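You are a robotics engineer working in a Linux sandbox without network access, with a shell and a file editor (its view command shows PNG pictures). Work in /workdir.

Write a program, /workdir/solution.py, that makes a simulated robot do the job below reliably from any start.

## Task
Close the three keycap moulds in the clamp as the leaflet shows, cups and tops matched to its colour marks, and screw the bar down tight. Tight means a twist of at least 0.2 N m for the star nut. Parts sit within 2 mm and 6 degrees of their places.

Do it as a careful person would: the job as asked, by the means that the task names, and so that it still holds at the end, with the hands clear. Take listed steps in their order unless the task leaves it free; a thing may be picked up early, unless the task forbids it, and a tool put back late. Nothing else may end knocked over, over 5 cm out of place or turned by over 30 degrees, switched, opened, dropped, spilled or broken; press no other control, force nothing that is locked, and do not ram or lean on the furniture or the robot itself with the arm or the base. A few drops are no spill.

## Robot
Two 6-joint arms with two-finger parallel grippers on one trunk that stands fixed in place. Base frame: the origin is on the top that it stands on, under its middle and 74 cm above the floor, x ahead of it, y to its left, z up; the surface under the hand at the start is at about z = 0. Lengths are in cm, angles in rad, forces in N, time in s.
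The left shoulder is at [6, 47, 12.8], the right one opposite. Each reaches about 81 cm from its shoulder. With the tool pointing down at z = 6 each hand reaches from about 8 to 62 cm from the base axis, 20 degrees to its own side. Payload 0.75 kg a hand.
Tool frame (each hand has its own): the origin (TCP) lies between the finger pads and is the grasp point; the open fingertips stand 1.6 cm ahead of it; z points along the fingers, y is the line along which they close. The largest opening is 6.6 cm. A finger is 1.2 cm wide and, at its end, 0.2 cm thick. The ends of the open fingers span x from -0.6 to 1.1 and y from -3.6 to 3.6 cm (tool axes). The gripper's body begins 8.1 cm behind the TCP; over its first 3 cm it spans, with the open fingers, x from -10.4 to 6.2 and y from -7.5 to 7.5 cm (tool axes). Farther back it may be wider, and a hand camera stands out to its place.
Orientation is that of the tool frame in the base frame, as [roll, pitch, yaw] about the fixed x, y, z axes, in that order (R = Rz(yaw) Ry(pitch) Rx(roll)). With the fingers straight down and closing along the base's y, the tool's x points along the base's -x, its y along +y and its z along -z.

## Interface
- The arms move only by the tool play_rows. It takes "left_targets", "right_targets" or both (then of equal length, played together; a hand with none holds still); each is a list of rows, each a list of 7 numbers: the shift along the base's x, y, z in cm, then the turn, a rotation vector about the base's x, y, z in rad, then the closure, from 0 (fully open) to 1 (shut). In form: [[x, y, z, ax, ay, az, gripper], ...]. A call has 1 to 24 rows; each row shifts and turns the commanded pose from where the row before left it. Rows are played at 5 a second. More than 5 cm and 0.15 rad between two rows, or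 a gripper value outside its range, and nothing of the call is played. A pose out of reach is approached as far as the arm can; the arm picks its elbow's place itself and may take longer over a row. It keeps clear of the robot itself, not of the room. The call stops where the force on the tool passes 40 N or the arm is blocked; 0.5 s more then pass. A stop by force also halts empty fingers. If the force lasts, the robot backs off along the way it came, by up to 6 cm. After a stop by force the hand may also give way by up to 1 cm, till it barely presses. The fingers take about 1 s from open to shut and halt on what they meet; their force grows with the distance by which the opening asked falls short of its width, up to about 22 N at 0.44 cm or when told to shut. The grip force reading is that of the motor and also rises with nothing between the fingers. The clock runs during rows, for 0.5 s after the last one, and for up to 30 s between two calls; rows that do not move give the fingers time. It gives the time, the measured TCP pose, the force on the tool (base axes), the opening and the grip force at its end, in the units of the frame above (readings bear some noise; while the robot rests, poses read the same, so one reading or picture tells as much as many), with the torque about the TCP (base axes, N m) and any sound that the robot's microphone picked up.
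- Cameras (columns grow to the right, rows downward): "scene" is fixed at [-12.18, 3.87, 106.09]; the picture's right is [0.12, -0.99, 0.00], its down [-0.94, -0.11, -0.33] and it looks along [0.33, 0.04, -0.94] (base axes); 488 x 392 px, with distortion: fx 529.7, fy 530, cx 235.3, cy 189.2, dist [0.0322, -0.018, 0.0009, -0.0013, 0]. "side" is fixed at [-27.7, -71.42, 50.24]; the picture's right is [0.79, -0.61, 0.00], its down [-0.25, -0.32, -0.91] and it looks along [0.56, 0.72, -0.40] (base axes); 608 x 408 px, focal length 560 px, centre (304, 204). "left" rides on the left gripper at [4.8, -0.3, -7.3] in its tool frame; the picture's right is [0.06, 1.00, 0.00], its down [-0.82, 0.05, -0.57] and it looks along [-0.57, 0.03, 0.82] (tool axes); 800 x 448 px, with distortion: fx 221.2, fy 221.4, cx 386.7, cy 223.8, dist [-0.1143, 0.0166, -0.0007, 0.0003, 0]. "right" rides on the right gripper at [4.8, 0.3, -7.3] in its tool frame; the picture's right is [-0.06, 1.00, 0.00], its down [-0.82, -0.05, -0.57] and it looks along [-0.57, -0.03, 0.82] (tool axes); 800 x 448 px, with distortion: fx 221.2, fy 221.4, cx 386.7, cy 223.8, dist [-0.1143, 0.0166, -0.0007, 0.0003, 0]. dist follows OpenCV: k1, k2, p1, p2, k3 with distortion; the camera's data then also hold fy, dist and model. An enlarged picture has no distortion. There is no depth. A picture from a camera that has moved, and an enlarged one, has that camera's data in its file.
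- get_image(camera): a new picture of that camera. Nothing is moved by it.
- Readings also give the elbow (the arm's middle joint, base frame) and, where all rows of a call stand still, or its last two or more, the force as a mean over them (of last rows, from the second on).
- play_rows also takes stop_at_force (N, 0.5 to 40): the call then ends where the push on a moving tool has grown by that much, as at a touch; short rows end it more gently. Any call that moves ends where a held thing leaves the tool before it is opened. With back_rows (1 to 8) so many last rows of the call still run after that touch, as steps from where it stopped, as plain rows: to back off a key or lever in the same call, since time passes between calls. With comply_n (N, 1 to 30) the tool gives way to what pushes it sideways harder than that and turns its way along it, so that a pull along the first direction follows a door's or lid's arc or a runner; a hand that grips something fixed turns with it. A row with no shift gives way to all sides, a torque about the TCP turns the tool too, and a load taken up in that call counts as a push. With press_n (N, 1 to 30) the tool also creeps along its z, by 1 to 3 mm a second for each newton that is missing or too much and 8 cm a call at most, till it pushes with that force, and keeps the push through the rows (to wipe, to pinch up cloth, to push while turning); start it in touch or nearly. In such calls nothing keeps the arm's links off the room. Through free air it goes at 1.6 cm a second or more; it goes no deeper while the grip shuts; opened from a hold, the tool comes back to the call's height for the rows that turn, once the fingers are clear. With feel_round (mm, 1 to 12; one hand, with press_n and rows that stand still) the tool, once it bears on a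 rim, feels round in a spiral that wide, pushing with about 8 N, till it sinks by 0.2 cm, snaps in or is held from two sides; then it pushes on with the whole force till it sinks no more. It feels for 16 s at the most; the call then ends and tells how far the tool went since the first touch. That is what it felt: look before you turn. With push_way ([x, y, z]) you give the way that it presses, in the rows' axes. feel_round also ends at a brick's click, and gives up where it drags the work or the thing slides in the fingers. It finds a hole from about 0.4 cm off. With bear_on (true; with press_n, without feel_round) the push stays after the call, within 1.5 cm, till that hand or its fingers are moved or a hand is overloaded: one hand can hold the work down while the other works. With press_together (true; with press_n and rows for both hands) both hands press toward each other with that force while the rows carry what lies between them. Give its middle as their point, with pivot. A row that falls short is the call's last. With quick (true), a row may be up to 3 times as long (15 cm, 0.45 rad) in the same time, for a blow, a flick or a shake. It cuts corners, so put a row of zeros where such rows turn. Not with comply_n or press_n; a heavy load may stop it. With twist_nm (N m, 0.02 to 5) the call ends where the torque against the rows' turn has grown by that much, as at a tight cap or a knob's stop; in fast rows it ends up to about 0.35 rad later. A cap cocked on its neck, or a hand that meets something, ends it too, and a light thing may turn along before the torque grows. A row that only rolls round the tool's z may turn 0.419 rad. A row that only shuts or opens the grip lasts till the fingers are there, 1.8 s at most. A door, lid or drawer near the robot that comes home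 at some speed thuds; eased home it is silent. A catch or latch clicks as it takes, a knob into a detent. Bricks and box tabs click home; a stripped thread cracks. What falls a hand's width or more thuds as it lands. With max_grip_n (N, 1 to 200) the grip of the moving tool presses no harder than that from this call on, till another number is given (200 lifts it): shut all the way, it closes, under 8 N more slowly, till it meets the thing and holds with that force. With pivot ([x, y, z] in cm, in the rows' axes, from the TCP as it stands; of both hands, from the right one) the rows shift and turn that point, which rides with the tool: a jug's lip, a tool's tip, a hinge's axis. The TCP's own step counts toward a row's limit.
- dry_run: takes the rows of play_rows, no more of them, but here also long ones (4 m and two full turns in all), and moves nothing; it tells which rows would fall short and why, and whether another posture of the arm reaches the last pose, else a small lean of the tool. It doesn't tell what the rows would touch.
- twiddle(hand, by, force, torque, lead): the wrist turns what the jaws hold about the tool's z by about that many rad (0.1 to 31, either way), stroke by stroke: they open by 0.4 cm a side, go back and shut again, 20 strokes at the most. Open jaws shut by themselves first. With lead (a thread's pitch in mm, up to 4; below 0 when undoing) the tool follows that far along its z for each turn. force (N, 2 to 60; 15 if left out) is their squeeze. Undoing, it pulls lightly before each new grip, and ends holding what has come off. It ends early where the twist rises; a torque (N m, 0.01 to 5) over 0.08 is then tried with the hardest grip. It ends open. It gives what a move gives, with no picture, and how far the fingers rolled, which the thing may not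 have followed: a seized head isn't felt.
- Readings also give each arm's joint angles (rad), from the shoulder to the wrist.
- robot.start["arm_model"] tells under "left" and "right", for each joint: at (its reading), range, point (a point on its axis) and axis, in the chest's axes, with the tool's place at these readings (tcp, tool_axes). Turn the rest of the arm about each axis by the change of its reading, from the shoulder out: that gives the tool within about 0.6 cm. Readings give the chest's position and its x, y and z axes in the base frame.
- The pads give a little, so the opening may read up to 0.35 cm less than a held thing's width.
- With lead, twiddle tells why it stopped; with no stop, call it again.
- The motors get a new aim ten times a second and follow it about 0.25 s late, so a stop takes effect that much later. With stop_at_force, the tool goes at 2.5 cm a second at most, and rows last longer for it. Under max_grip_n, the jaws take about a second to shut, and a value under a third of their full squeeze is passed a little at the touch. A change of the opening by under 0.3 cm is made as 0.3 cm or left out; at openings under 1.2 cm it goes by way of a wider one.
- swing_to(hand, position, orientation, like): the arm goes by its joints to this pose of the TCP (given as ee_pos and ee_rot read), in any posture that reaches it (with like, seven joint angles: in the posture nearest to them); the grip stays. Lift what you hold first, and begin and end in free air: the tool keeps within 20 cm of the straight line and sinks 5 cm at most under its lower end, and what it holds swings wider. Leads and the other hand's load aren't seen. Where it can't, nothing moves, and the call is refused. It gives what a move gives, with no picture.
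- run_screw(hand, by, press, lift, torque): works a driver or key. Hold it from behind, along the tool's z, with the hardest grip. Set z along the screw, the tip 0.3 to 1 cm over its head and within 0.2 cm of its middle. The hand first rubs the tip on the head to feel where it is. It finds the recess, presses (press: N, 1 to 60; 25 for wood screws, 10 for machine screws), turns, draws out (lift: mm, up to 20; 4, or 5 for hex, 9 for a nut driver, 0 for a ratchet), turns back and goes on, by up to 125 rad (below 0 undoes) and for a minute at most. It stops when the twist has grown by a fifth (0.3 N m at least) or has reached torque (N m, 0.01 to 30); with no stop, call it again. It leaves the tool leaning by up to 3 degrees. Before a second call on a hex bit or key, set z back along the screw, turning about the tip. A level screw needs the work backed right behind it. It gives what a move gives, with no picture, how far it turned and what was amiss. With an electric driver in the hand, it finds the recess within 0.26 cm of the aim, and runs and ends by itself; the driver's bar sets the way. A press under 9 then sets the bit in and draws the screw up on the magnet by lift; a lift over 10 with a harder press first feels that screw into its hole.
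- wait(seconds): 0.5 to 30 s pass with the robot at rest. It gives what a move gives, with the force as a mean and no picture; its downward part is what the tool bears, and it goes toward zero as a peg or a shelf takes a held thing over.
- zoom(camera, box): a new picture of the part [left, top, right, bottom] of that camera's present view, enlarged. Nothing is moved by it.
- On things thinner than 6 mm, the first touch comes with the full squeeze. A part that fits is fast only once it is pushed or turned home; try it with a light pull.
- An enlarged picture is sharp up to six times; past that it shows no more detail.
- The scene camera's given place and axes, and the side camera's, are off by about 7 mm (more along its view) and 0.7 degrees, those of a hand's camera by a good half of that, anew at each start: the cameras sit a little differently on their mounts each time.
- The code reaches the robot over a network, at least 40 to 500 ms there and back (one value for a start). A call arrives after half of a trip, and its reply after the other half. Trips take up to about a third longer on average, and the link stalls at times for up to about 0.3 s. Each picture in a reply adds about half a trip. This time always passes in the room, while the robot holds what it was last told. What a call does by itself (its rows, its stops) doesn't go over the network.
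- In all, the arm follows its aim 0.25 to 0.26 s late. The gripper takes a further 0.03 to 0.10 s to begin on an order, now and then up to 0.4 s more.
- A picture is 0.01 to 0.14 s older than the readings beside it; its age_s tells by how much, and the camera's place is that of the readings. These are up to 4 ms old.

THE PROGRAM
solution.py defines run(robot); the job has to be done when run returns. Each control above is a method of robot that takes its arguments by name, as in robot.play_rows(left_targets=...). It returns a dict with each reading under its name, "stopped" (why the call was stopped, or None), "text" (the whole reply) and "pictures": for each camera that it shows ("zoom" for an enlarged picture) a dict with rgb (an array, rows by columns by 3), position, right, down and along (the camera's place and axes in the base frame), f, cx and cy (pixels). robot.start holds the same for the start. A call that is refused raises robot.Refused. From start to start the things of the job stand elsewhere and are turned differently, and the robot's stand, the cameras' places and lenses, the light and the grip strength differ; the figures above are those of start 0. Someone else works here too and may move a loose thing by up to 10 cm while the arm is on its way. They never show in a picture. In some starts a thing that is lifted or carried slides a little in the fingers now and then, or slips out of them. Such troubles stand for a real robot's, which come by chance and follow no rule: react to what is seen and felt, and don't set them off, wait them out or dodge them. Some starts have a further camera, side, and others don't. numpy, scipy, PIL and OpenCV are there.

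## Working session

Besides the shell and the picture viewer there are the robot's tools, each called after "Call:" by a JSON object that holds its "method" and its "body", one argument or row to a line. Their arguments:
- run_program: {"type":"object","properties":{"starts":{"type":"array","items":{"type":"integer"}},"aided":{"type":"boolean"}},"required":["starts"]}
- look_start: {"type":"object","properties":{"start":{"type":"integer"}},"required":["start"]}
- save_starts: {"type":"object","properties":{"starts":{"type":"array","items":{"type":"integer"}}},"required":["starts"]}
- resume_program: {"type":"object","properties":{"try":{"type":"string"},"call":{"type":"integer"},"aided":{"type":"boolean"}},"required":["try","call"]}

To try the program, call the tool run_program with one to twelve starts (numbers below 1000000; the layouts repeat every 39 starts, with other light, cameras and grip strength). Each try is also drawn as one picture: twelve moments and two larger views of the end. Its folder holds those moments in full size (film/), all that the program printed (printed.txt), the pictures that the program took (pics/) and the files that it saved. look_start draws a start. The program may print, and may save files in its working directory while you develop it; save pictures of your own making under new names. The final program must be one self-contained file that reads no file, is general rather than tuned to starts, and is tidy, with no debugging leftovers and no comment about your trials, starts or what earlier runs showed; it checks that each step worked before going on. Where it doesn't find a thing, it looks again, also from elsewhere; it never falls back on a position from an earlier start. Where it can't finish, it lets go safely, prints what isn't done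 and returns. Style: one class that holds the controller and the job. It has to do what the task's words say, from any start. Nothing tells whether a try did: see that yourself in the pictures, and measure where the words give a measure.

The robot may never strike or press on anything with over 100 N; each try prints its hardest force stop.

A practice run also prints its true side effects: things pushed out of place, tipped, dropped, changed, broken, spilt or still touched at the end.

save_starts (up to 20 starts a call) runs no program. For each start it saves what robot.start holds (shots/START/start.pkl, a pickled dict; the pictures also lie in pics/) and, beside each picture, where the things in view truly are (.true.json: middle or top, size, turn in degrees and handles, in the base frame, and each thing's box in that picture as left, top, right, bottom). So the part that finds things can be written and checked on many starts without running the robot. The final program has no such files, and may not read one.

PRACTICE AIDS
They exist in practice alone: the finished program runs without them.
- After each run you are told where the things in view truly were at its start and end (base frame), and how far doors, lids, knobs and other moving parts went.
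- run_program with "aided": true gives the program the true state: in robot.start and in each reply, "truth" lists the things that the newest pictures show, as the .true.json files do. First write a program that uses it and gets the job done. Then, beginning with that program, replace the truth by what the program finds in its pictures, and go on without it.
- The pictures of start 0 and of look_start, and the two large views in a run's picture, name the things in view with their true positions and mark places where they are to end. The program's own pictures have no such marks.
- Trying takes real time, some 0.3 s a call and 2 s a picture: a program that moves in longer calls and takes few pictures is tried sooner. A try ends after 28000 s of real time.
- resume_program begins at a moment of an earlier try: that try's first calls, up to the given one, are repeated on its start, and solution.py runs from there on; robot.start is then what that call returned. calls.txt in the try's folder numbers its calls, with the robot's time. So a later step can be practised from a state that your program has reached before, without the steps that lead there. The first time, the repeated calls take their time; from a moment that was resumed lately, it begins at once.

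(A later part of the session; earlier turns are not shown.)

```bash
cd /workdir; cat src/a_geometry* src/b_parts* src/c_pictures*
```

```text
"""Closes three keycap moulds in their clamp and screws the pressure bar down.

Lengths are in cm, angles in rad. Poses are 4 x 4 matrices. Every part is known by its shape,
which is laid onto the edges in the cameras' pictures.
"""
from functools import lru_cache
from itertools import combinations, permutations, product
from types import SimpleNamespace as Record

import cv2
import numpy as np
from scipy.spatial import ConvexHull
from scipy.spatial.transform import Rotation


# ---------------------------------------------------------------- poses

def pose(position=(0, 0, 0), rotation=None):
    matrix = np.eye(4)
    matrix[:3, 3] = position
    if rotation is not None:
        matrix[:3, :3] = rotation
    return matrix


def turn(vector):
    return Rotation.from_rotvec(vector).as_matrix()


def turn_of(matrix):
    return Rotation.from_matrix(matrix[:3, :3]).as_rotvec()


def upright(x=0.0, y=0.0, z=0.0, yaw=0.0):
    cos, sin = np.cos(yaw), np.sin(yaw)
    return np.array([[cos, -sin, 0, x], [sin, cos, 0, y], [0, 0, 1, z], [0, 0, 0, 1]])


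def inverse(matrix):
    back = matrix[:3, :3].T
    return pose(-back @ matrix[:3, 3], back)


def carry(matrix, points):
    return np.asarray(points, float) @ matrix[:3, :3].T + matrix[:3, 3]


def yaw_of(matrix):
    return np.arctan2(matrix[1, 0] - matrix[0, 1], matrix[0, 0] + matrix[1, 1])


def tilt_of(matrix):
    return np.arccos(np.clip(matrix[2, 2], -1, 1))


def wrap(angle, period=2 * np.pi):
    return (angle + period / 2) % period - period / 2


def length(vector):
    return float(np.linalg.norm(vector))


def unit(vectors):
    return vectors / np.maximum(np.linalg.norm(vectors, axis=-1, keepdims=True), 1e-9)


def difference(goal, now):
    """The shift and the turn that lead from one pose to another."""
    return np.r_[goal[:3, 3] - now[:3, 3], turn_of(goal @ inverse(now))]


def advanced(matrix, step):
    return pose(matrix[:3, 3] + step[:3], turn(step[3:6]) @ matrix[:3, :3])


def raised(matrix, height):
    return upright(z=height) @ matrix


# ---------------------------------------------------------------- convex solids, as rows of planes

def hull(corners):
    return np.unique(ConvexHull(corners).equations.round(4), axis=0)


def block(x, y, z):
    return hull(list(product(x, y, z)))


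def placed(solids, matrix, grown=0.0):
    back = inverse(matrix)
    return [planes @ back - [0, 0, 0, grown] for planes in solids]


def distance_to(planes, points):
    return (points @ planes[:, :3].T + planes[:, 3]).max(axis=1)


def hidden_by(planes, eye, points):
    """Which of the points the solid hides from the eye."""
    start = planes[:, :3] @ eye + planes[:, 3]
    fall = start - (points @ planes[:, :3].T + planes[:, 3])
    share = start / np.where(abs(fall) < 1e-9, 1e-9, fall)
    enters = np.where(fall >= 0, share, 0).max(axis=1, initial=0)
    leaves = np.where(fall < 0, share, 1).min(axis=1, initial=1)
    return enters < leaves


# ---------------------------------------------------------------- shapes

def loft(levels, at=(0.0, 0.0), corner=0.0, lobes=None, cut=False):
    """A solid (or a cut) through levels of (z, half x, half y); with lobes it is round or a star."""
    return Record(levels=np.array(levels, float), at=np.array(at, float), corner=corner, lobes=lobes, cut=cut)


def outline(piece, level):
    z, half_x, half_y = level
    if piece.lobes is not None:
        angle = np.linspace(0, 2 * np.pi, 72 if piece.lobes else 20, endpoint=False)
        radius = half_x + piece.lobes * np.cos(6 * angle)
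        flat = np.c_[radius * np.cos(angle), radius * np.sin(angle)]
    else:
        quarter = np.array([[half_x, half_y - piece.corner], [half_x - piece.corner, half_y]])
        half = np.vstack([quarter, quarter[::-1] * [-1, 1]])
        flat = np.vstack([half, -half])[::1 if piece.corner else 2]
    return np.c_[flat + piece.at, np.full(len(flat), z)]


def along(start, end, spacing):
    """Points on a straight edge, kept off its ends, each with the edge's direction."""
    start, end = np.array(start, float), np.array(end, float)
    count = int(length(end - start) / spacing)
    share = (np.arange(count)[:, None] + 1) / (count + 1)
    return np.hstack([start + share * (end - start), np.tile(unit(end - start), (count, 1))])


def shape(pieces, spacing, marks=()):
    """The edges and the outer solids of a thing that is made of lofts, with the edges of marks on it."""
    edges, solids = list(marks), []
    for piece in pieces:
        rings = [outline(piece, level) for level in piece.levels]
        for ring in rings:
            if piece.lobes is None:
                edges += [along(ring[i - 1], ring[i], spacing) for i in range(len(ring))]
            else:
                edges.append(np.hstack([ring, unit(np.roll(ring, -1, axis=0) - np.roll(ring, 1, axis=0))]))
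        if piece.lobes is None:
            edges += [along(a, b, spacing) for lower, upper in zip(rings, rings[1:]) for a, b in zip(lower, upper)]
        if len(rings) > 1 and not piece.cut:
            solids.append(hull(np.vstack(rings)[::6 if piece.lobes else 1]))
    return Record(pieces=[p for p in pieces if len(p.levels) > 1], edges=np.vstack(edges), solids=solids, scale=np.ones(3))


def squeezed(form, scale):
    """The shape of a soft thing that is pressed to these shares of its size."""
    return Record(pieces=form.pieces, edges=np.hstack([form.edges[:, :3] * scale, unit(form.edges[:, 3:] * scale)]),
                  solids=[planes / [*scale, 1] for planes in form.solids], scale=np.array(scale))


def inside(form, points):
    solid = np.zeros(len(points), bool)
    for piece in form.pieces:
        skin = 0.012 if piece.cut else -0.012
        z = piece.levels[:, 0]
        near = np.flatnonzero((points[:, 2] > z[0] - skin) & (points[:, 2] < z[-1] + skin))
        x, y = (points[near, :2] - piece.at).T
        half_x = np.interp(points[near, 2], z, piece.levels[:, 1]) + skin
        if piece.lobes is None:
            half_y = np.interp(points[near, 2], z, piece.levels[:, 2]) + skin
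            x, y = abs(x), abs(y)
            hit = (x < half_x) & (y < half_y) & (x + y < half_x + half_y - piece.corner)
        else:
            hit = np.hypot(x, y) < half_x + piece.lobes * np.cos(6 * np.arctan2(y, x))
        solid[near[hit]] = not piece.cut
    return solid


RAY = np.r_[np.arange(0.03, 0.4, 0.05), np.arange(0.4, 3.2, 0.14), np.arange(3.2, 9.0, 0.3)]


def edges_from(form, eye):
    """A shape's edge points, with the flanks that its round posts show to an eye (both in the shape's frame)."""
    edges = [form.edges]
    for piece in form.pieces:
        if piece.lobes == 0 and not piece.cut:
            towards = unit(eye[:2] - piece.at)
            (foot, radius, _), (head, _, _) = piece.levels[:2]
            for side in (radius, -radius):
                flank = (piece.at + side * np.array([-towards[1], towards[0]])) * form.scale[:2]
                edges.append(along((*flank, foot), (*flank, head), 0.1))
    return np.vstack(edges)


def hides(form, eye, points):
    """Which of its own points a shape hides from an eye."""
    rays = points[:, None] + RAY[:, None] * unit(eye - points)[:, None]
    return inside(form, rays.reshape(-1, 3) / form.scale).reshape(len(points), len(RAY)).any(axis=1)


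# ---------------------------------------------------------------- the parts and the hand

POCKETS = (-6.0, 0.0, 6.0)
STUDS = (-10.2, 10.2)


def squares(*levels):
    return [(z, half, half) for z, half in levels]


def cross_mark(reach, half, z):
    corners = [(reach, -half), (reach, half), (half, half), (half, reach)]
    return [along(*carry(upright(z=z, yaw=quarter * np.pi / 2), [(*a, 0), (*b, 0)]), 0.035)
            for quarter in range(4) for a, b in zip(corners, corners[1:])]


def clamp_pieces():
    pieces = [loft([(0.15, 11.5, 3.5), (1.37, 11.5, 3.5)])]
    for x in POCKETS:
        pieces += [loft([(0.79, 1.865, 2.46), (1.37, 1.865, 2.46)], (x, 0), cut=True), loft([(0.79, 1.3, 1.9)], (x, 0)),
                   loft([(1.37, 1.6, 0.3)], (x, 3)), loft([(1.37, 1.6, 0.3)], (x, -3))]
    return pieces + [loft(squares((1.37, 0.3), (6.75, 0.3), (7.0, 0.22)), (x, 0), lobes=0) for x in STUDS]


SHAPES = {
    'clamp': shape(clamp_pieces(), 0.25),
    'cup': shape([loft([(0.12, 1.8, 2.4), (2.15, 1.8, 2.4), (2.2, 1.75, 2.35)], corner=0.1),
                  loft(squares((1.89, 1.24), (2.2, 1.24)), corner=0.1, cut=True),
                  loft(squares((0.8, 0.747), (1.89, 0.94)), corner=0.1, cut=True)]
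                 + [loft(squares((2.2, 0.3), (2.5, 0.3), (2.8, 0.176)), (0, y), lobes=0) for y in (1.84, -1.84)], 0.15),
    'core': shape([loft(squares((0, 0.6), (0.78, 0.74)), corner=0.08),
                   loft(squares((0.78, 1.2), (1.0, 1.2)), corner=0.07),
                   loft(squares((1.0, 0.65), (2.15, 0.65), (2.3, 0.52)), corner=0.07)],
                  0.12, cross_mark(0.19, 0.057, 2.305)),
    'top': shape([loft([(0, 1.8, 2.4), (1.6, 1.8, 2.4)]), loft(squares((0, 0.72), (1.6, 0.71)), cut=True)]
                 + [loft(squares((0, 0.337), (1.6, 0.337)), (0, y), lobes=0, cut=True) for y in (1.84, -1.84)], 0.15),
    'bar': shape([loft([(0, 11.28, 1.47), (0.98, 11.28, 1.47)])]
                 + [loft(squares((0, 0.39), (0.98, 0.39)), (x, 0), lobes=0, cut=True) for x in STUDS], 0.25),
    'nut': shape([loft(squares((0.03, 1.3), (1.22, 1.3), (1.3, 1.25)), lobes=0.111),
                  loft(squares((0, 0.335), (1.3, 0.335)), lobes=0, cut=True)], 0.15),
}


def sort_of(name, **facts):
    edges = SHAPES[name].edges
    return Record(name=name, form=SHAPES[name], radius=np.hypot(edges[:, 0], edges[:, 1]).max(),
                  height=edges[:, 2].max(), **facts)


# period: the turn after which it looks the same; face: the height of its main face; patch: a spot that shows its
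# colour; tips: how high the fingertips take it; widths: across its y and its x; seat: its height on what bears it;
# entry: how far above the seat it first meets that.
SORTS = {each.name: each for each in (
    sort_of('clamp', period=np.pi, face=1.37, patch=(3.0, 1.0, 1.37), seat=0.0),
    sort_of('cup', period=np.pi, face=2.2, patch=(1.5, 1.8, 2.2), tips=1.0, widths=(4.8, 3.6), seat=0.8, entry=0.58),
    sort_of('core', period=np.pi / 2, face=1.0, patch=(0.37, 0.37, 2.3), tips=1.25, widths=(1.3,), seat=1.2, entry=1.0),
    sort_of('top', period=np.pi, face=1.6, patch=(1.3, 1.4, 1.6), tips=0.4, widths=(4.8, 3.6), seat=2.2, entry=1.21),
    sort_of('bar', period=np.pi, face=0.98, patch=(5.0, 0.7, 1.0), tips=0.25, widths=(3.0,), seat=4.6, entry=2.4),
    sort_of('nut', period=np.pi / 3, face=1.3, patch=(0.6, 0.6, 1.3), tips=0.4, widths=(2.8,), seat=6.1, entry=0.9))}


@lru_cache(maxsize=None)
def stack_of(parts):
    """The shape of the clamp together with the parts on it, each given by its sort's name, its x and its height."""
    *pieces, one_stud, other_stud = clamp_pieces()
    for name, x, z in parts:
        for piece in SHAPES[name].pieces[:1 if name == 'cup' else None]:
            pieces.append(loft(piece.levels[[0, -1]] + (z, 0, 0), piece.at + (x, 0), piece.corner, piece.lobes, piece.cut))
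    return shape(pieces + [one_stud, other_stud], 0.25)


def on_leaflet(across, up):
    """A point on the face of the leaflet, which leans back from the middle of its foot."""
    return across, 0.454 * up, 0.891 * up


LEAFLET = shape([], 0, [along(on_leaflet(-21, up), on_leaflet(21, up), 0.8) for up in (0, 13.8)]
                + [along(on_leaflet(x, 0), on_leaflet(x, 14), 0.5) for x in (-21, -10.1, 0, 10.1, 21)])

WIDEST = 6.6
TIP = 1.6
PAD_MIDDLE = 0.34


def finger_corner(gap, side, height, near, outer):
    """A corner of a finger's cross-section, so high above its tip; near is the camera's side."""
    x = 0.843 + 0.191 * height if near else -0.157 - 0.351 * height
    y = 0.18 + 0.452 * height if outer else 0.098 * height
    return x, side * (gap / 2 + y), TIP - height


def finger_outline(gap):
    edges = []
    for side in (1, -1):
        for a, b in (((0, 0, 0), (0, 1, 0)), ((0, 1, 0), (0, 1, 1)), ((0, 0, 0), (3.5, 0, 0)), ((0, 1, 1), (3.5, 1, 1))):
            edges.append(along(finger_corner(gap, side, *a), finger_corner(gap, side, *b), 0.06 if b[0] == 0 else 0.15))
    return shape([], 0, edges)


@lru_cache(maxsize=64)
def finger_solids(gap):
    solids = []
    for side in (1, -1):
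        corners = [finger_corner(gap, side, *key) for key in product((0, 6.5), (0, 1), (0, 1))]
        solids.append(hull(corners + [(x, y, -8.1) for x, y, _ in corners[4:]]))
    return solids


HAND_BOXES = (((-2.5, 2.5), (-7.5, 7.5), (-11.5, -8.1)), ((2, 7), (-2.6, 2.6), (-12, -6.6)),
              ((-13, -2), (-3, 3), (-17, -9)), ((-4.5, 4.5), (-4.5, 4.5), (-24, -11)))
HAND_BODY = [block(*box) for box in HAND_BOXES]
HAND_CORNERS = np.array([corner for box in HAND_BOXES for corner in product(*box)])


def grip_on(sort, quarter=0, lean=0.0):
    """How the tool stands on a part: turned by quarters and leaning about the line along which it closes."""
    off_axis = 0.0 if sort.name == 'nut' else PAD_MIDDLE
    tool = (upright(z=sort.tips + 0.4 * abs(np.sin(lean)), yaw=quarter * np.pi / 2)
            @ pose(rotation=turn((0, np.pi + lean, 0))) @ pose((-off_axis, 0, -TIP)))
    width = sort.widths[quarter % len(sort.widths)]
    return Record(tool=tool, width=width, opening=min(width + 1.5, WIDEST), lean=lean, quarter=quarter)


# ---------------------------------------------------------------- the arm

WRIST = 20.0
LINKS = (30.6, 30.0)
ROLL_LIMIT = 2.85


def joint_effects(model, angles):
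    """How each joint shifts and turns the tool, per rad, at these readings."""
    frame, pivots, axes = np.eye(4), [], []
    for point, axis, change in zip(np.array(model['point']), np.array(model['axis']), np.subtract(angles, model['at'])):
        if axis.any():
            pivots.append(carry(frame, point))
            axes.append(frame[:3, :3] @ axis)
            rotation = turn(axis * change)
            frame = frame @ pose(point - rotation @ point, rotation)
    return np.vstack([np.cross(axes, carry(frame, model['tcp']) - pivots).T, np.transpose(axes)])


def heading(shoulder, point):
    return np.arctan2(point[1] - shoulder[1], point[0] - shoulder[0])


def stretch(shoulder, tool):
    return length(carry(tool, (0, 0, -WRIST)) - shoulder)


DOWN = pose(rotation=np.diag([-1.0, 1.0, -1.0]))


def roll(shoulder, tool):
    """How far the hand is rolled out of the plane of its arm."""
    return wrap(yaw_of(tool @ DOWN) - heading(shoulder, carry(tool, (0, 0, -WRIST))))


def forearm(shoulder, tool):
    """The pose whose x leads from the wrist to the elbow."""
    wrist = carry(tool, (0, 0, -WRIST))
    span = min(length(wrist - shoulder), sum(LINKS) - 0.1)
    bend = np.arccos(np.clip((span ** 2 + LINKS[1] ** 2 - LINKS[0] ** 2) / (2 * span * LINKS[1]), -1, 1))
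    slope = bend + np.arcsin(np.clip((shoulder[2] - wrist[2]) / span, -1, 1))
    return upright(*wrist, heading(wrist, shoulder)) @ pose(rotation=turn((0, -slope, 0)))


FOREARM = [block((-3, LINKS[1]), (-4, 4), (-4, 4))]


def sweep_between(shoulder, start, end, step=3.0, swing=0.13):
    """Poses on the straight way between two, rolling the way round that the wrist allows."""
    rolls = roll(shoulder, start), roll(shoulder, end)
    leans = [turn_of(upright(yaw=-yaw_of(each @ DOWN)) @ each @ DOWN) for each in (start, end)]
    headings = [heading(shoulder, carry(each, (0, 0, -WRIST))) for each in (start, end)]
    yaw = rolls[1] - rolls[0] + wrap(headings[1] - headings[0])
    count = int(max(length(end[:3, 3] - start[:3, 3]) / step, (abs(yaw) + length(leans[1] - leans[0])) / swing)) + 1
    poses = []
    for share in np.arange(1, count + 1) / count:
        tilted = pose(rotation=turn(leans[0] + share * (leans[1] - leans[0]))) @ DOWN
        position = start[:3, 3] + share * (end[:3, 3] - start[:3, 3])
        poses.append(upright(*position, yaw_of(start @ DOWN) + share * yaw) @ tilted)
    return poses


def post(centre, radius, heights):
    angles = np.arange(0, 2 * np.pi, 1.5 / radius)
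    return [(centre[0] + radius * np.cos(a), centre[1] + radius * np.sin(a), z) for a in angles for z in heights]


# ---------------------------------------------------------------- laying shapes onto pictures

def camera_of(picture):
    axes = np.array([picture['right'], picture['down'], picture['along']]).T
    return pose(picture['position'], Rotation.from_matrix(axes).as_matrix())


def view_of(picture):
    """A picture without distortion, with its camera's pose and the solids that stand in the way."""
    rgb = np.asarray(picture['rgb'], np.float32)
    return Record(rgb=rgb, tone=np.log(cv2.GaussianBlur(rgb, (0, 0), 0.8) + 20), f=picture['f'],
                  centre=np.array([picture['cx'], picture['cy']]) - 0.5, camera=camera_of(picture), solids=[])


def project(view, points):
    local = carry(inverse(view.camera), points)
    depth = np.maximum(local[..., 2:], 0.05)
    return view.f * local[..., :2] / depth + view.centre, depth[..., 0]


def in_sight(view, points):
    pixels, depth = project(view, points)
    keep = (depth > 1) & (pixels > 3).all(axis=1) & (pixels < np.array(view.rgb.shape[1::-1]) - 4).all(axis=1)
    for planes in view.solids:
        keep[keep] = ~hidden_by(planes, view.camera[:3, 3], points[keep])
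    return keep


def edges_in(view, form, place):
    """The shape's visible edge points in a view: in the shape's frame, their pixels and normals."""
    eye = carry(inverse(place), view.camera[:3, 3])
    edges = edges_from(form, eye)
    edges = edges[in_sight(view, carry(place, edges[:, :3]))]
    edges = edges[~hides(form, eye, edges[:, :3])]
    pixels, depth = project(view, carry(place, edges[:, :3]))
    way = project(view, carry(place, edges[:, :3] + 0.01 * edges[:, 3:]))[0] - pixels
    keep = np.linalg.norm(way, axis=1) * depth / view.f > 0.003
    return edges[keep, :3], pixels[keep], unit(way[keep])[:, ::-1] * [1, -1]


def steps_across(view, pixels, normals, reach):
    """Where the colour steps along each normal: the offsets (px) and the strengths (0 where none)."""
    offsets = np.arange(-reach - 1, reach + 2)
    line = pixels[:, None] + offsets[:, None] * normals[:, None]
    profile = 0
    for side in (-2, 0, 2):
        at = (line + side * normals[:, None, ::-1] * [1, -1]).astype(np.float32)
        profile = profile + cv2.remap(view.tone, at, None, cv2.INTER_LINEAR, borderMode=cv2.BORDER_REPLICATE) / 3
    slope = np.linalg.norm(profile[:, 2:] - profile[:, :-2], axis=2)
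    before, here, after = slope[:, :-2], slope[:, 1:-1], slope[:, 2:]
    peak = (here >= before) & (here > after)
    shift = 0.5 * (before - after) / np.minimum(before - 2 * here + after, -1e-6)
    return offsets[2:-2] + np.where(peak, shift, 0), np.where(peak, here ** 2 / (here ** 2 + 0.05 ** 2), 0)


def pick_steps(offsets, strengths, expected, width):
    score = strengths * np.exp(-0.5 * ((offsets - expected[:, None]) / width) ** 2)
    rows, best = np.arange(len(score)), score.argmax(axis=1)
    return offsets[rows, best], strengths[rows, best], score[rows, best]


def fit(views, form, place, slack, trust):
    """Moves the shape, from up to slack cm off, onto the pictures' edges. trust: the spread of the given pose."""
    axes = np.kron(np.eye(2), place[:3, :3])
    start, prior = place, axes @ np.diag(1 / np.square(trust)) @ axes.T
    normal, quality, count = prior, 0.0, 0
    for stage in (1.0, 0.6, 0.35, 0.2, 0.0, 0.0):
        found = []
        for view in views:
            points, pixels, normals = edges_in(view, form, place)
            if len(points) > 3:
                scale = view.f / np.median(project(view, carry(place, points))[1])
                width = max(stage * slack * scale, 1.3)
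                found.append((view, points, pixels, normals, width,
                              *steps_across(view, pixels, normals, int(2 * width) + 3)))
        if not found:
            return Record(place=start, quality=0.0, count=0, spread=np.array(trust))
        for _ in range(4):
            normal, pull, scores = prior.copy(), prior @ difference(start, place), []
            for view, points, pixels, normals, width, offsets, strengths in found:
                world = carry(place, points)
                now, depth = project(view, world)
                expected = ((now - pixels) * normals).sum(axis=1)
                offset, strength, score = pick_steps(offsets, strengths, expected, width)
                miss = offset - expected
                weight = strength / (1 + (miss / (0.6 * width)) ** 2) ** 2 / (2.0 * width) ** 2
                tip = -((now - view.centre) * normals).sum(axis=1)
                slope = np.c_[view.f * normals, tip] / depth[:, None] @ view.camera[:3, :3].T
                rows = np.hstack([slope, np.cross(world - place[:3, 3], slope)])
                normal += rows.T @ (rows * weight[:, None])
                pull += rows.T @ (weight * miss)
                scores.append(score)
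            place = advanced(place, np.linalg.solve(normal, pull))
            quality, count = np.concatenate(scores).mean(), sum(map(len, scores))
    return Record(place=place, quality=quality, count=count, spread=np.sqrt(np.diag(np.linalg.inv(normal))))


def edge_maps(tone, shrink):
    """How well the picture, made smaller, shows an edge in each of twelve directions."""
    small = cv2.resize(tone, None, fx=shrink, fy=shrink, interpolation=cv2.INTER_AREA)
    small = cv2.GaussianBlur(small, (0, 0), 0.7)
    dx, dy = (cv2.Sobel(small, cv2.CV_32F, i, 1 - i) / 4 for i in (1, 0))
    xx, xy, yy = (dx * dx).sum(axis=2), (dx * dy).sum(axis=2), (dy * dy).sum(axis=2)
    total = xx + yy + 0.06 ** 2
    maps = []
    for angle in np.arange(12) * np.pi / 12:
        agree = ((xx - yy) * np.cos(2 * angle) + 2 * xy * np.sin(2 * angle)) / total
        agree = np.maximum(agree, 0) ** 2 * (0.6 + 0.4 * total / (total + 0.25 ** 2))
        maps.append(cv2.GaussianBlur(agree.astype(np.float32), (0, 0), 0.8))
    return maps


def sweep(view, form, places, reach, detail=12.0, keep=3, least=20):
    """Tries each of the poses, shifted at its height by up to reach cm; gives the best few."""
    trials = [(place, *edges_in(view, form, place)) for place in places]
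    trials = [(place, carry(place, points.mean(axis=0)), pixels, normals)
              for place, points, pixels, normals in trials if len(points) >= least]
    if not trials:
        return []
    scale = view.f / project(view, trials[0][1])[1]
    shrink = min(1.0, detail / scale)
    span = int(reach * scale * shrink) + 1
    pixels = np.vstack([trial[2] for trial in trials])
    low = np.maximum(pixels.min(axis=0) - (span + 4) / shrink, 0).astype(int)
    high = (pixels.max(axis=0) + (span + 4) / shrink).astype(int)
    maps = [np.pad(each, span) for each in edge_maps(view.tone[low[1]:high[1], low[0]:high[0]], shrink)]
    limit = np.array(maps[0].shape[::-1]) - 2 * span - 1
    results, eye = [], view.camera[:3, 3]
    for place, middle, pixels, normals in trials:
        cells = np.clip(np.rint((pixels - low + 0.5) * shrink - 0.5), 0, limit).astype(int)
        bins = np.rint(np.arctan2(normals[:, 1], normals[:, 0]) * 12 / np.pi).astype(int) % 12
        marks = np.unique(np.c_[cells, bins], axis=0)
        total = sum(maps[k][v:v + 2 * span + 1, u:u + 2 * span + 1] for u, v, k in marks) / len(marks)
        v, u = np.unravel_index(total.argmax(), total.shape)
        ray = middle - eye + view.camera[:3, :2] @ (np.array([u, v]) - span) / shrink * project(view, middle)[1] / view.f
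        results.append((total[v, u], pose(eye + ray * (middle - eye)[2] / ray[2] - middle) @ place))
    results.sort(key=lambda result: -result[0])
    return [place for _, place in results[:keep]]


def slid(view, form, place, reach):
    """The pose, moved along its own x to where the picture shows its edges best."""
    points, _, normals = edges_in(view, form, place)

    def support(shift):
        pixels = project(view, carry(place, points + (shift, 0, 0)))[0]
        return pick_steps(*steps_across(view, pixels, normals, 3), np.zeros(len(points)), 1.3)[2].sum()

    return place @ pose((max(np.arange(-reach, reach, 0.04), key=support), 0, 0))


def best_of(fits):
    return max(fits, key=lambda each: each.quality)


def search(view, form, places, reach, trust, keep=3):
    """The best fit of the shape within reach of any of the poses, of which the first is the likeliest."""
    starts = sweep(view, form, places, reach, keep=keep)
    if reach > 1:
        starts = sweep(view, form, [raised(start, height) for start in starts for height in (0, -0.5, 0.5)], 1, keep=keep)
    found = best_of(fit([view], form, place, 0.2, trust) for place in [places[0], *starts])
    if found.count and form.edges[:, 0].max() > 10:
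        found = best_of([found, fit([view], form, slid(view, form, found.place, reach + 0.6), 0.1, trust)])
    return found
```

```bash
cd /workdir; cat src/d_finding* src/e_control*
```

```text
# ---------------------------------------------------------------- finding things on the table

def stitched(pictures):
    """One picture out of enlarged ones from the same place."""
    f = np.median([picture['f'] for picture in pictures])
    corners = np.vstack([(np.array([[0, 0], p['rgb'].shape[1::-1]]) - [p['cx'], p['cy']]) * f / p['f'] for p in pictures])
    origin, size = corners.min(axis=0), np.ptp(corners, axis=0).astype(int)
    total, weights = 0, 1e-15
    for picture in pictures:
        scale = f / picture['f']
        shift = -origin - (np.array([picture['cx'], picture['cy']]) - 0.5) * scale - 0.5
        height, width = picture['rgb'].shape[:2]
        weight = np.outer(np.bartlett(height + 2)[1:-1], np.bartlett(width + 2)[1:-1])[..., None] ** 2
        layer = np.dstack([picture['rgb'] * weight, weight]).astype(np.float32)
        layer = cv2.warpAffine(layer, np.c_[scale * np.eye(2), shift], tuple(map(int, size)))
        total, weights = total + layer[..., :3], weights + layer[..., 3:]
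    return dict(pictures[0], rgb=total / weights, f=f, cx=-origin[0], cy=-origin[1])


def spots_of(view, sort, area, number):
    """The likeliest upright poses of a sort of thing in an area (x from, x to, y from, y to) of the table."""
    detail = 3.0 if sort.radius > 5 else 6.0
    span = int(sort.radius * detail) + 2
    x, y = (np.arange(2 * int(low * detail) - 2 * span, 2 * int(high * detail) + 2 * span) / (2 * detail)
            for low, high in (area[:2], area[2:]))
    grid = np.dstack([*np.meshgrid(x, y), np.full((len(y), len(x)), sort.face)])
    pixels = project(view, grid)[0].astype(np.float32)
    maps = edge_maps(cv2.remap(view.tone, pixels, None, cv2.INTER_LINEAR, borderMode=cv2.BORDER_REPLICATE), 0.5)
    edges = sort.form.edges[(abs(sort.form.edges[:, 2] - sort.face) < 0.01) & (abs(sort.form.edges[:, 5]) < 0.1)]
    height, width = np.array(maps[0].shape) - 2 * span
    best, yaws = np.zeros((2, height, width), np.float32)
    for yaw in np.arange(0, sort.period, 1.5 / (sort.radius * detail)):
        cells = np.rint(carry(upright(yaw=yaw), edges[:, :3])[:, :2] * detail).astype(int) + span
        bins = np.rint((np.arctan2(edges[:, 4], edges[:, 3]) + yaw) * 12 / np.pi + 6).astype(int) % 12
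        marks = np.unique(np.c_[cells, bins], axis=0)
        total = sum(maps[k][v:v + height, u:u + width] for u, v, k in marks) / len(marks)
        yaws[total > best] = yaw
        best = np.maximum(best, total)
    places = []
    for _ in range(number):
        v, u = np.unravel_index(best.argmax(), best.shape)
        places.append(upright(x[2 * (u + span)] + 0.25 / detail, y[2 * (v + span)] + 0.25 / detail, 0, yaws[v, u]))
        cv2.circle(best, (int(u), int(v)), int(2.2 * detail), 0, -1)
    return places


def colour_at(view, points):
    """The brightness and the two tints, all as logarithms, of the view at these points."""
    pixels = project(view, points)[0].astype(np.float32)
    tones = cv2.remap(view.tone, pixels[None], None, cv2.INTER_LINEAR, borderMode=cv2.BORDER_REPLICATE)[0]
    red, green, blue = np.median(tones, axis=0)
    return np.array([(red + green + blue) / 3, red - green, blue - green])


def colour_of(view, sort, place):
    x, y, z = sort.patch
    return colour_at(view, carry(place, list(product((x, -x), (y, -y), [z]))))


def turned_copies(sort, place, span):
    """The pose, turned about its own upright by up to span either way."""
    step = 0.25 / sort.radius
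    count = int(min(span, sort.period / 2) / step + 0.5)
    return [place @ upright(yaw=step * k) for k in sorted(range(-count, count + 1), key=abs)]


def found_in(view, sort, form, area):
    """The fits of a sort of thing in an area of the table, the best first."""
    fits = []
    for spot in spots_of(view, sort, area, {'core': 36, 'clamp': 3, 'bar': 6}.get(sort.name, 14)):
        places = turned_copies(sort, spot, 1.0 if sort.name == 'core' else 0.0)
        fits.append(search(view, form, places, 1.0, (1, 1, 0.5, 0.025, 0.025, 0.2), keep=2))
    return sorted((each for each in fits if each.quality > 0.68), key=lambda each: -each.quality)


def leaflet_in(view):
    """The leaflet that stands behind the work, facing the robot."""
    places = [upright(x, y, 0, yaw) for x in (42, 34, 50) for y in range(-24, 49, 12)
              for yaw in np.radians(np.arange(-114, -65, 3))]
    starts = sweep(view, LEAFLET, places, 7, detail=2.0, keep=5, least=120)
    fits = [fit([view], LEAFLET, place, 0.8, (2, 2, 0.5, 0.02, 0.02, 0.1)) for place in starts]
    return best_of(fits).place if fits and best_of(fits).quality > 0.5 else None


# ---------------------------------------------------------------- the controller and the job

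FRICTION = np.array([0.0042, 0.0125, 0.0046, 0.0012, 0.002, 0.005])
WRIST_FRICTION = 0.1
TIGHT = 0.2
NUT_DOWN = 5.64
TROUBLES = (LookupError, RuntimeError)
TABLE = (0, 56, -52, 52)
LEANS = (0, 0.2, -0.2, 0.35, -0.35, 0.5, -0.5, 0.7, -0.7, -0.85)
PEEKS = {'bar': ((0, 4, 0), (0, -4, 0), (0, 5, -5)), 'nut': ((-2.3, 0, 0), (0, 0, -4))}

# How far a pose is trusted before a picture is taken: its spread along and about the thing's own axes.
LEVEL = (1.0, 1.0, 0.5, 0.03, 0.03, 0.2)
NEAR = (0.4, 0.4, 0.3, 0.012, 0.012, 0.03)
KNOWN = (0.15, 0.15, 0.15, 0.007, 0.007, 0.007)
LOOSE = (0.5, 0.5, 0.5, 0.1, 0.1, 0.1)
IN_PLACE = (0.1, 0.1, 0.02, 0.003, 0.003, 0.03)
FROM_ABOVE = (1.0, 1.0, 0.3, 0.008, 0.008, 0.1)
ON_STUD = (0.3, 0.3, 0.3, 0.02, 0.02, 0.5)
BAR_IN_HAND = (0.2, 0.1, 0.2, 0.005, 0.03, 0.02)
BAR_IN_AIR = (0.6, 0.08, 0.25, 0.005, 0.015, 0.004)
BAR_ON_STUDS = (0.6, 0.4, 0.02, 0.005, 0.006, 0.008)


class MouldCloser:
    def __init__(self, robot):
        self.robot = robot
        self.reading = robot.start
        self.arms = [self.arm_from(robot.start, 'left'), self.arm_from(robot.start, 'right')]
        self.scene = robot.start['pictures']['scene']
        self.scene_shift = np.zeros(3)
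        self.leaflet = None
        self.clamp = self.thing('clamp')
        self.cups = [self.thing('cup', self.clamp, x) for x in POCKETS]
        self.cores = [self.thing('core', cup) for cup in self.cups]
        self.tops = [self.thing('top', cup) for cup in self.cups]
        self.bar = self.thing('bar', self.clamp)
        self.nuts = [self.thing('nut', self.clamp, x) for x in STUDS]
        self.parts = [*self.cups, *self.cores, *self.tops, self.bar, *self.nuts]

    @staticmethod
    def thing(name, bearer=None, x=0.0):
        return Record(sort=SORTS[name], bearer=bearer, x=x, place=None, tint=np.zeros(2),
                      lost=True, seated=False, home=False, tight=False)

    def arm_from(self, start, name):
        model, picture = start['arm_model'][name], start['pictures'][name]
        arm = Record(name=name, model=model, lens=picture, error=np.zeros(6), rest=np.zeros(6), lag=np.zeros(6),
                     shoulder=np.add(start['chest position'], model['point'][1]), axis=DOWN[:3, 2],
                     closure=0.0, free=np.inf, load=None, hold=None, plan=None)
        arm.given_mount = arm.mount = inverse(self.read(arm)) @ camera_of(picture)
        return arm

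    # ------------------------------------------------------------ moving

    def read(self, arm):
        angles = self.reading[f'{arm.name}_ee_rot']
        return pose(self.reading[f'{arm.name}_ee_pos'], Rotation.from_euler('xyz', angles).as_matrix())

    def gap(self, arm):
        return self.reading[f'{arm.name}_finger_gap']

    def borne(self, arm):
        """Whether something pushes the hand up, clearly more than on its last way down through the air."""
        return self.reading[f'{arm.name}_wrist_force'][2] > arm.free + 7

    def arm_axes(self, arm):
        return np.kron(np.eye(2), turn((0, 0, heading(arm.shoulder, self.read(arm)[:3, 3]))))

    def tool(self, arm, read=None):
        """Where the tool truly is: the reading, with the error that the hand's camera has shown."""
        return advanced(self.read(arm) if read is None else read, self.arm_axes(arm) @ arm.error)

    def effects(self, arm):
        return joint_effects(arm.model, self.reading[f'{arm.name}_joint angles'])

    def play(self, arm, steps, **options):
        """Plays the steps of one hand. Tells why it was stopped, if it was."""
        rows = []
        for step in steps:
            wanted = arm.rest + step
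            row = np.r_[wanted[:3].round(2), wanted[3:].round(3)]
            arm.rest, arm.axis = wanted - row, turn(row[3:]) @ arm.axis
            rows.append([*map(float, row), arm.closure])
        for first in range(0, len(rows), 24):
            self.reading = self.robot.play_rows(**{f'{arm.name}_targets': rows[first:first + 24]}, **options)
            if self.reading['stopped']:
                self.note('stopped', self.reading['stopped'], self.gap(arm), self.force(arm))
                arm.lag = np.zeros(6)
                break
        if arm.load and not self.holds(arm):
            raise RuntimeError(f'the {arm.load.sort.name} is not in the {arm.name} hand')
        return self.reading['stopped']

    def nudge(self, arm, error, pace=1.5):
        """Moves the tool by a short step, and each joint that takes part through its friction first."""
        effects, before = self.effects(arm), self.read(arm)
        change = np.linalg.solve(effects, error)
        driven, edge = abs(change) > 0.0006, np.sign(change) * FRICTION
        slack = effects @ np.where(driven, edge - arm.lag, 0)
        count = int(max(length(error[:3]) / pace, length(error[3:]) / 0.08)) + 1
        stopped = self.play(arm, [error / count + slack * (row == 0) for row in range(count)] + [np.zeros(6)])
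        if not stopped:
            arm.lag += np.linalg.solve(effects, error + slack - difference(self.read(arm), before))
            arm.lag += driven * min(0.4 + 0.4 * length(error[:3]), 1) * (edge - arm.lag)
        return stopped

    def relax(self, arm):
        """Takes the strain out of the joints, so that the hand stays where it is when it lets go."""
        self.play(arm, [-self.effects(arm) @ arm.lag, np.zeros(6)])
        arm.lag = np.zeros(6)

    def steer(self, arm, goal, side=0.1, height=0.15, angle=0.012, tries=6):
        """Brings the tool to a pose nearby. Tells whether it got within the given distances."""
        for attempt in range(tries + 1):
            error = difference(goal, self.tool(arm))
            good = length(error[:2]) < side, abs(error[2]) < height, length(error[3:]) < angle
            if all(good) or attempt == tries or self.borne(arm):
                return all(good)
            if good[1]:
                error[2] = 0
            if good[2]:
                effects = self.effects(arm)[:, :3]
                error = effects @ np.linalg.solve(effects[:3], error[:3])
            if self.nudge(arm, error):
                return False

    def set_gap(self, arm, gap, **options):
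        arm.closure = float(np.clip(1 - gap / WIDEST, 0, 1))
        self.play(arm, [np.zeros(6)] * 2, **options)

    def follow(self, arm, poses):
        arm.free = np.inf
        steps = [difference(b, a) for a, b in zip([self.tool(arm)] + poses, poses)]
        stopped = self.play(arm, steps)
        to_joints = np.linalg.pinv(self.effects(arm))
        for step in [] if stopped else steps:
            arm.lag = np.clip(arm.lag + to_joints @ step, -FRICTION, FRICTION)
        return stopped

    # ------------------------------------------------------------ keeping clear

    def obstacles(self, without=()):
        """Points on all that the hands must not meet."""
        points = [post((0, 0), 5.2, (1, 3)), post((0, 0), 3.5, range(5, 40, 2))]
        for arm in self.arms:
            points += [post(arm.shoulder, 10.5, (2,)), post(arm.shoulder, 7, range(4, 17, 3))]
        if self.leaflet is not None:
            face = [on_leaflet(x, up) for x in np.arange(21, -46, -1.5) for up in np.arange(0, 30.1, 1.5)]
            back = [(21, 19.3 - y * 0.43, z) for x, y, z in face if x == 21]
            points.append(carry(self.leaflet, face + back))
        for thing in self.lying(without):
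            points.append(carry(thing.place, thing.sort.form.edges[::2, :3]))
            if thing is self.clamp:
                points.append(carry(thing.place, [(x, 0, z) for x in STUDS for z in np.arange(1.2, 7, 0.4)]))
        return np.vstack(points)

    def lying(self, without=()):
        left_out = [*without, *(arm.load for arm in self.arms)]
        return [thing for thing in [self.clamp, *self.parts]
                if not thing.lost and not any(thing is other for other in left_out)]

    @staticmethod
    def room(arm, tool, solids, points):
        """The least distances from the points: of the given solids (tool frame), and of the hand's body and forearm."""
        local = carry(inverse(tool), points)
        near = local[np.linalg.norm(local, axis=1) < 27]
        upper = carry(inverse(forearm(arm.shoulder, tool)), points[points[:, 2] > 17])
        bulk = [distance_to(planes, near).min(initial=9) for planes in HAND_BODY]
        return (min(distance_to(planes, near).min(initial=9) for planes in solids),
                min(*bulk, distance_to(FOREARM[0], upper).min(initial=9), carry(tool, HAND_CORNERS)[:, 2].min()))

    def carried(self, arm):
        solids = finger_solids(self.gap(arm))
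        return solids + placed(self.held_form(arm).solids, arm.hold) if arm.load else solids

    def route(self, arm, goal):
        """The poses of the best way to the goal: up, across, if need be by way of the open table, and down."""
        start, points, solids = self.tool(arm), self.obstacles(), self.carried(arm)
        middle = (start[:3, 3] + goal[:3, 3]) / 2
        detours = [[], [(19, np.clip(middle[1], -28, 28))], [(28, np.clip(middle[1], -35, 35))]]
        options = []
        for height, detour in product((0, 8, 11, 14, 20, 28), detours):
            ends = [raised(each, max(0, height - each[2, 3])) for each in (start, goal)]
            stops = [pose((x, y, max(end[2, 3] for end in ends)), end[:3, :3]) for x, y in detour for end in ends]
            legs = [start, ends[0], *stops, ends[1], goal]
            poses = [each for a, b in zip(legs, legs[1:]) if length(difference(b, a)) > 1e-3
                     for each in sweep_between(arm.shoulder, a, b)]
            options.append((len(poses) * 0.02 + height * 0.03 * bool(arm.load), poses))
        best = Record(cost=np.inf, poses=[goal])
        for cost, poses in sorted(options, key=lambda option: option[0]):
            worst = 0.0
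            for each in poses[:-1]:
                if cost + worst >= best.cost:
                    break
                rising = length(each[:2, 3] - start[:2, 3]) < 0.01
                room = min(*self.room(arm, each, solids, points), np.inf if rising else each[2, 3] - 4)
                worst = max(worst, 2 * (2.5 - room), 5 * (stretch(arm.shoulder, each) - 59),
                            16 - length(each[:2, 3] - arm.shoulder[:2]))
            if cost + worst < best.cost:
                best = Record(cost=cost + worst, poses=poses)
        return best.poses

    def travel(self, arm, goal):
        stopped = self.follow(arm, self.route(arm, goal))
        if stopped:
            raise RuntimeError(f'the {arm.name} hand was stopped on its way: {stopped}')
        self.steer(arm, goal, 0.4, 0.4, 0.03, tries=2)

    @staticmethod
    def parking(arm):
        return upright(22, arm.shoulder[1] * 1.19, 25) @ DOWN

    def park(self, arm):
        if length(difference(self.parking(arm), self.tool(arm))[:3]) > 4:
            self.travel(arm, self.parking(arm))

    def make_way(self, arm):
        self.park(self.arms[arm is self.arms[0]])

    def rise(self, arm, height):
        self.nudge(arm, np.r_[0, 0, height, 0, 0, 0])
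        arm.free = np.inf

    # ------------------------------------------------------------ looking

    def look(self, arm, points=None):
        """An enlarged picture of the hand's camera that shows these points, or all that it sees."""
        lens = arm.lens
        size = np.array(lens['rgb'].shape[1::-1], float)
        low, high = np.zeros(2), size
        if points is not None:
            local = carry(inverse(self.tool(arm) @ arm.mount), points)
            ray = local[:, :2] / np.maximum(local[:, 2:], 0.45 * np.linalg.norm(local, axis=1, keepdims=True))
            square = (ray ** 2).sum(axis=1, keepdims=True)
            pixels = lens['f'] * ray * (1 + lens['dist'][0] * square + lens['dist'][1] * square ** 2)
            pixels = np.clip(pixels + [lens['cx'], lens['cy']], 0, size)
            half = size * np.clip((np.ptp(pixels, axis=0) / size).max(), 1 / 5, 1) / 2
            middle = np.clip((pixels.min(axis=0) + pixels.max(axis=0)) / 2, half, size - half)
            low, high = middle - half, middle + half
        view = view_of(self.robot.zoom(camera=arm.name, box=[*map(float, low), *map(float, high)])['pictures']['zoom'])
        view.read = view.camera @ inverse(arm.given_mount)
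        view.camera = self.tool(arm, view.read) @ arm.mount
        return view

    def screen(self, arm, view, thing, within=()):
        """Tells the view what may hide the thing: the fingers, what they hold and the other things."""
        tool = self.tool(arm, view.read)
        view.camera = tool @ arm.mount
        view.solids = placed(finger_solids(self.gap(arm)), tool, 0.08)
        if arm.load and arm.load is not thing:
            view.solids += placed(self.held_form(arm).solids, tool @ arm.hold, 0.08)
        for other in self.lying([thing, thing.bearer, self.clamp, *within]):
            if length(other.place[:3, 3] - tool[:3, 3]) < 18 + other.sort.radius:
                view.solids += placed(other.sort.form.solids, other.place, 0.04)
        if thing.bearer is not None and thing is not arm.load:
            for bearer in (thing.bearer, self.clamp):
                view.solids += placed(bearer.sort.form.solids, bearer.place, -0.05)
        return view

    @staticmethod
    def surroundings(thing, margin, place=None):
        """The corners of a box round a thing."""
        edges = thing.sort.form.edges[:, :3]
        corners = list(product(*zip(edges.min(axis=0) - [margin, margin, 0], edges.max(axis=0) + [margin, margin, 0])))
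        return carry(thing.place if place is None else place, corners)

    def calibrate(self, arm):
        """Finds where the hand's camera truly sits, from how it sees the fingers; if need be against other ground."""
        for angle in (0, 1.2, -2.4, -0.8):
            self.spin(arm, angle, 0.4)
            self.play(arm, [np.zeros(6)] * 2)
            view = view_of(self.robot.zoom(camera=arm.name, box=[250, 130, 550, 298])['pictures']['zoom'])
            view.camera = arm.given_mount = inverse(self.read(arm)) @ view.camera
            offsets = product(sorted(np.arange(-1.6, 1.7, 0.2), key=abs), (0, -0.7, 0.7), (0, -0.7, 0.7))
            places = [pose(view.camera[:3, :3] @ (x, y, z)) for z, x, y in offsets]
            fingers = search(view, finger_outline(self.gap(arm)), places, 0.45, (0.6, 0.6, 0.6, 0.007, 0.007, 0.007))
            self.note('calibrated', fingers.quality)
            if fingers.quality > 0.7:
                arm.mount = inverse(fingers.place) @ arm.given_mount
                return
        raise LookupError(f'the {arm.name} camera does not show the fingers')
```

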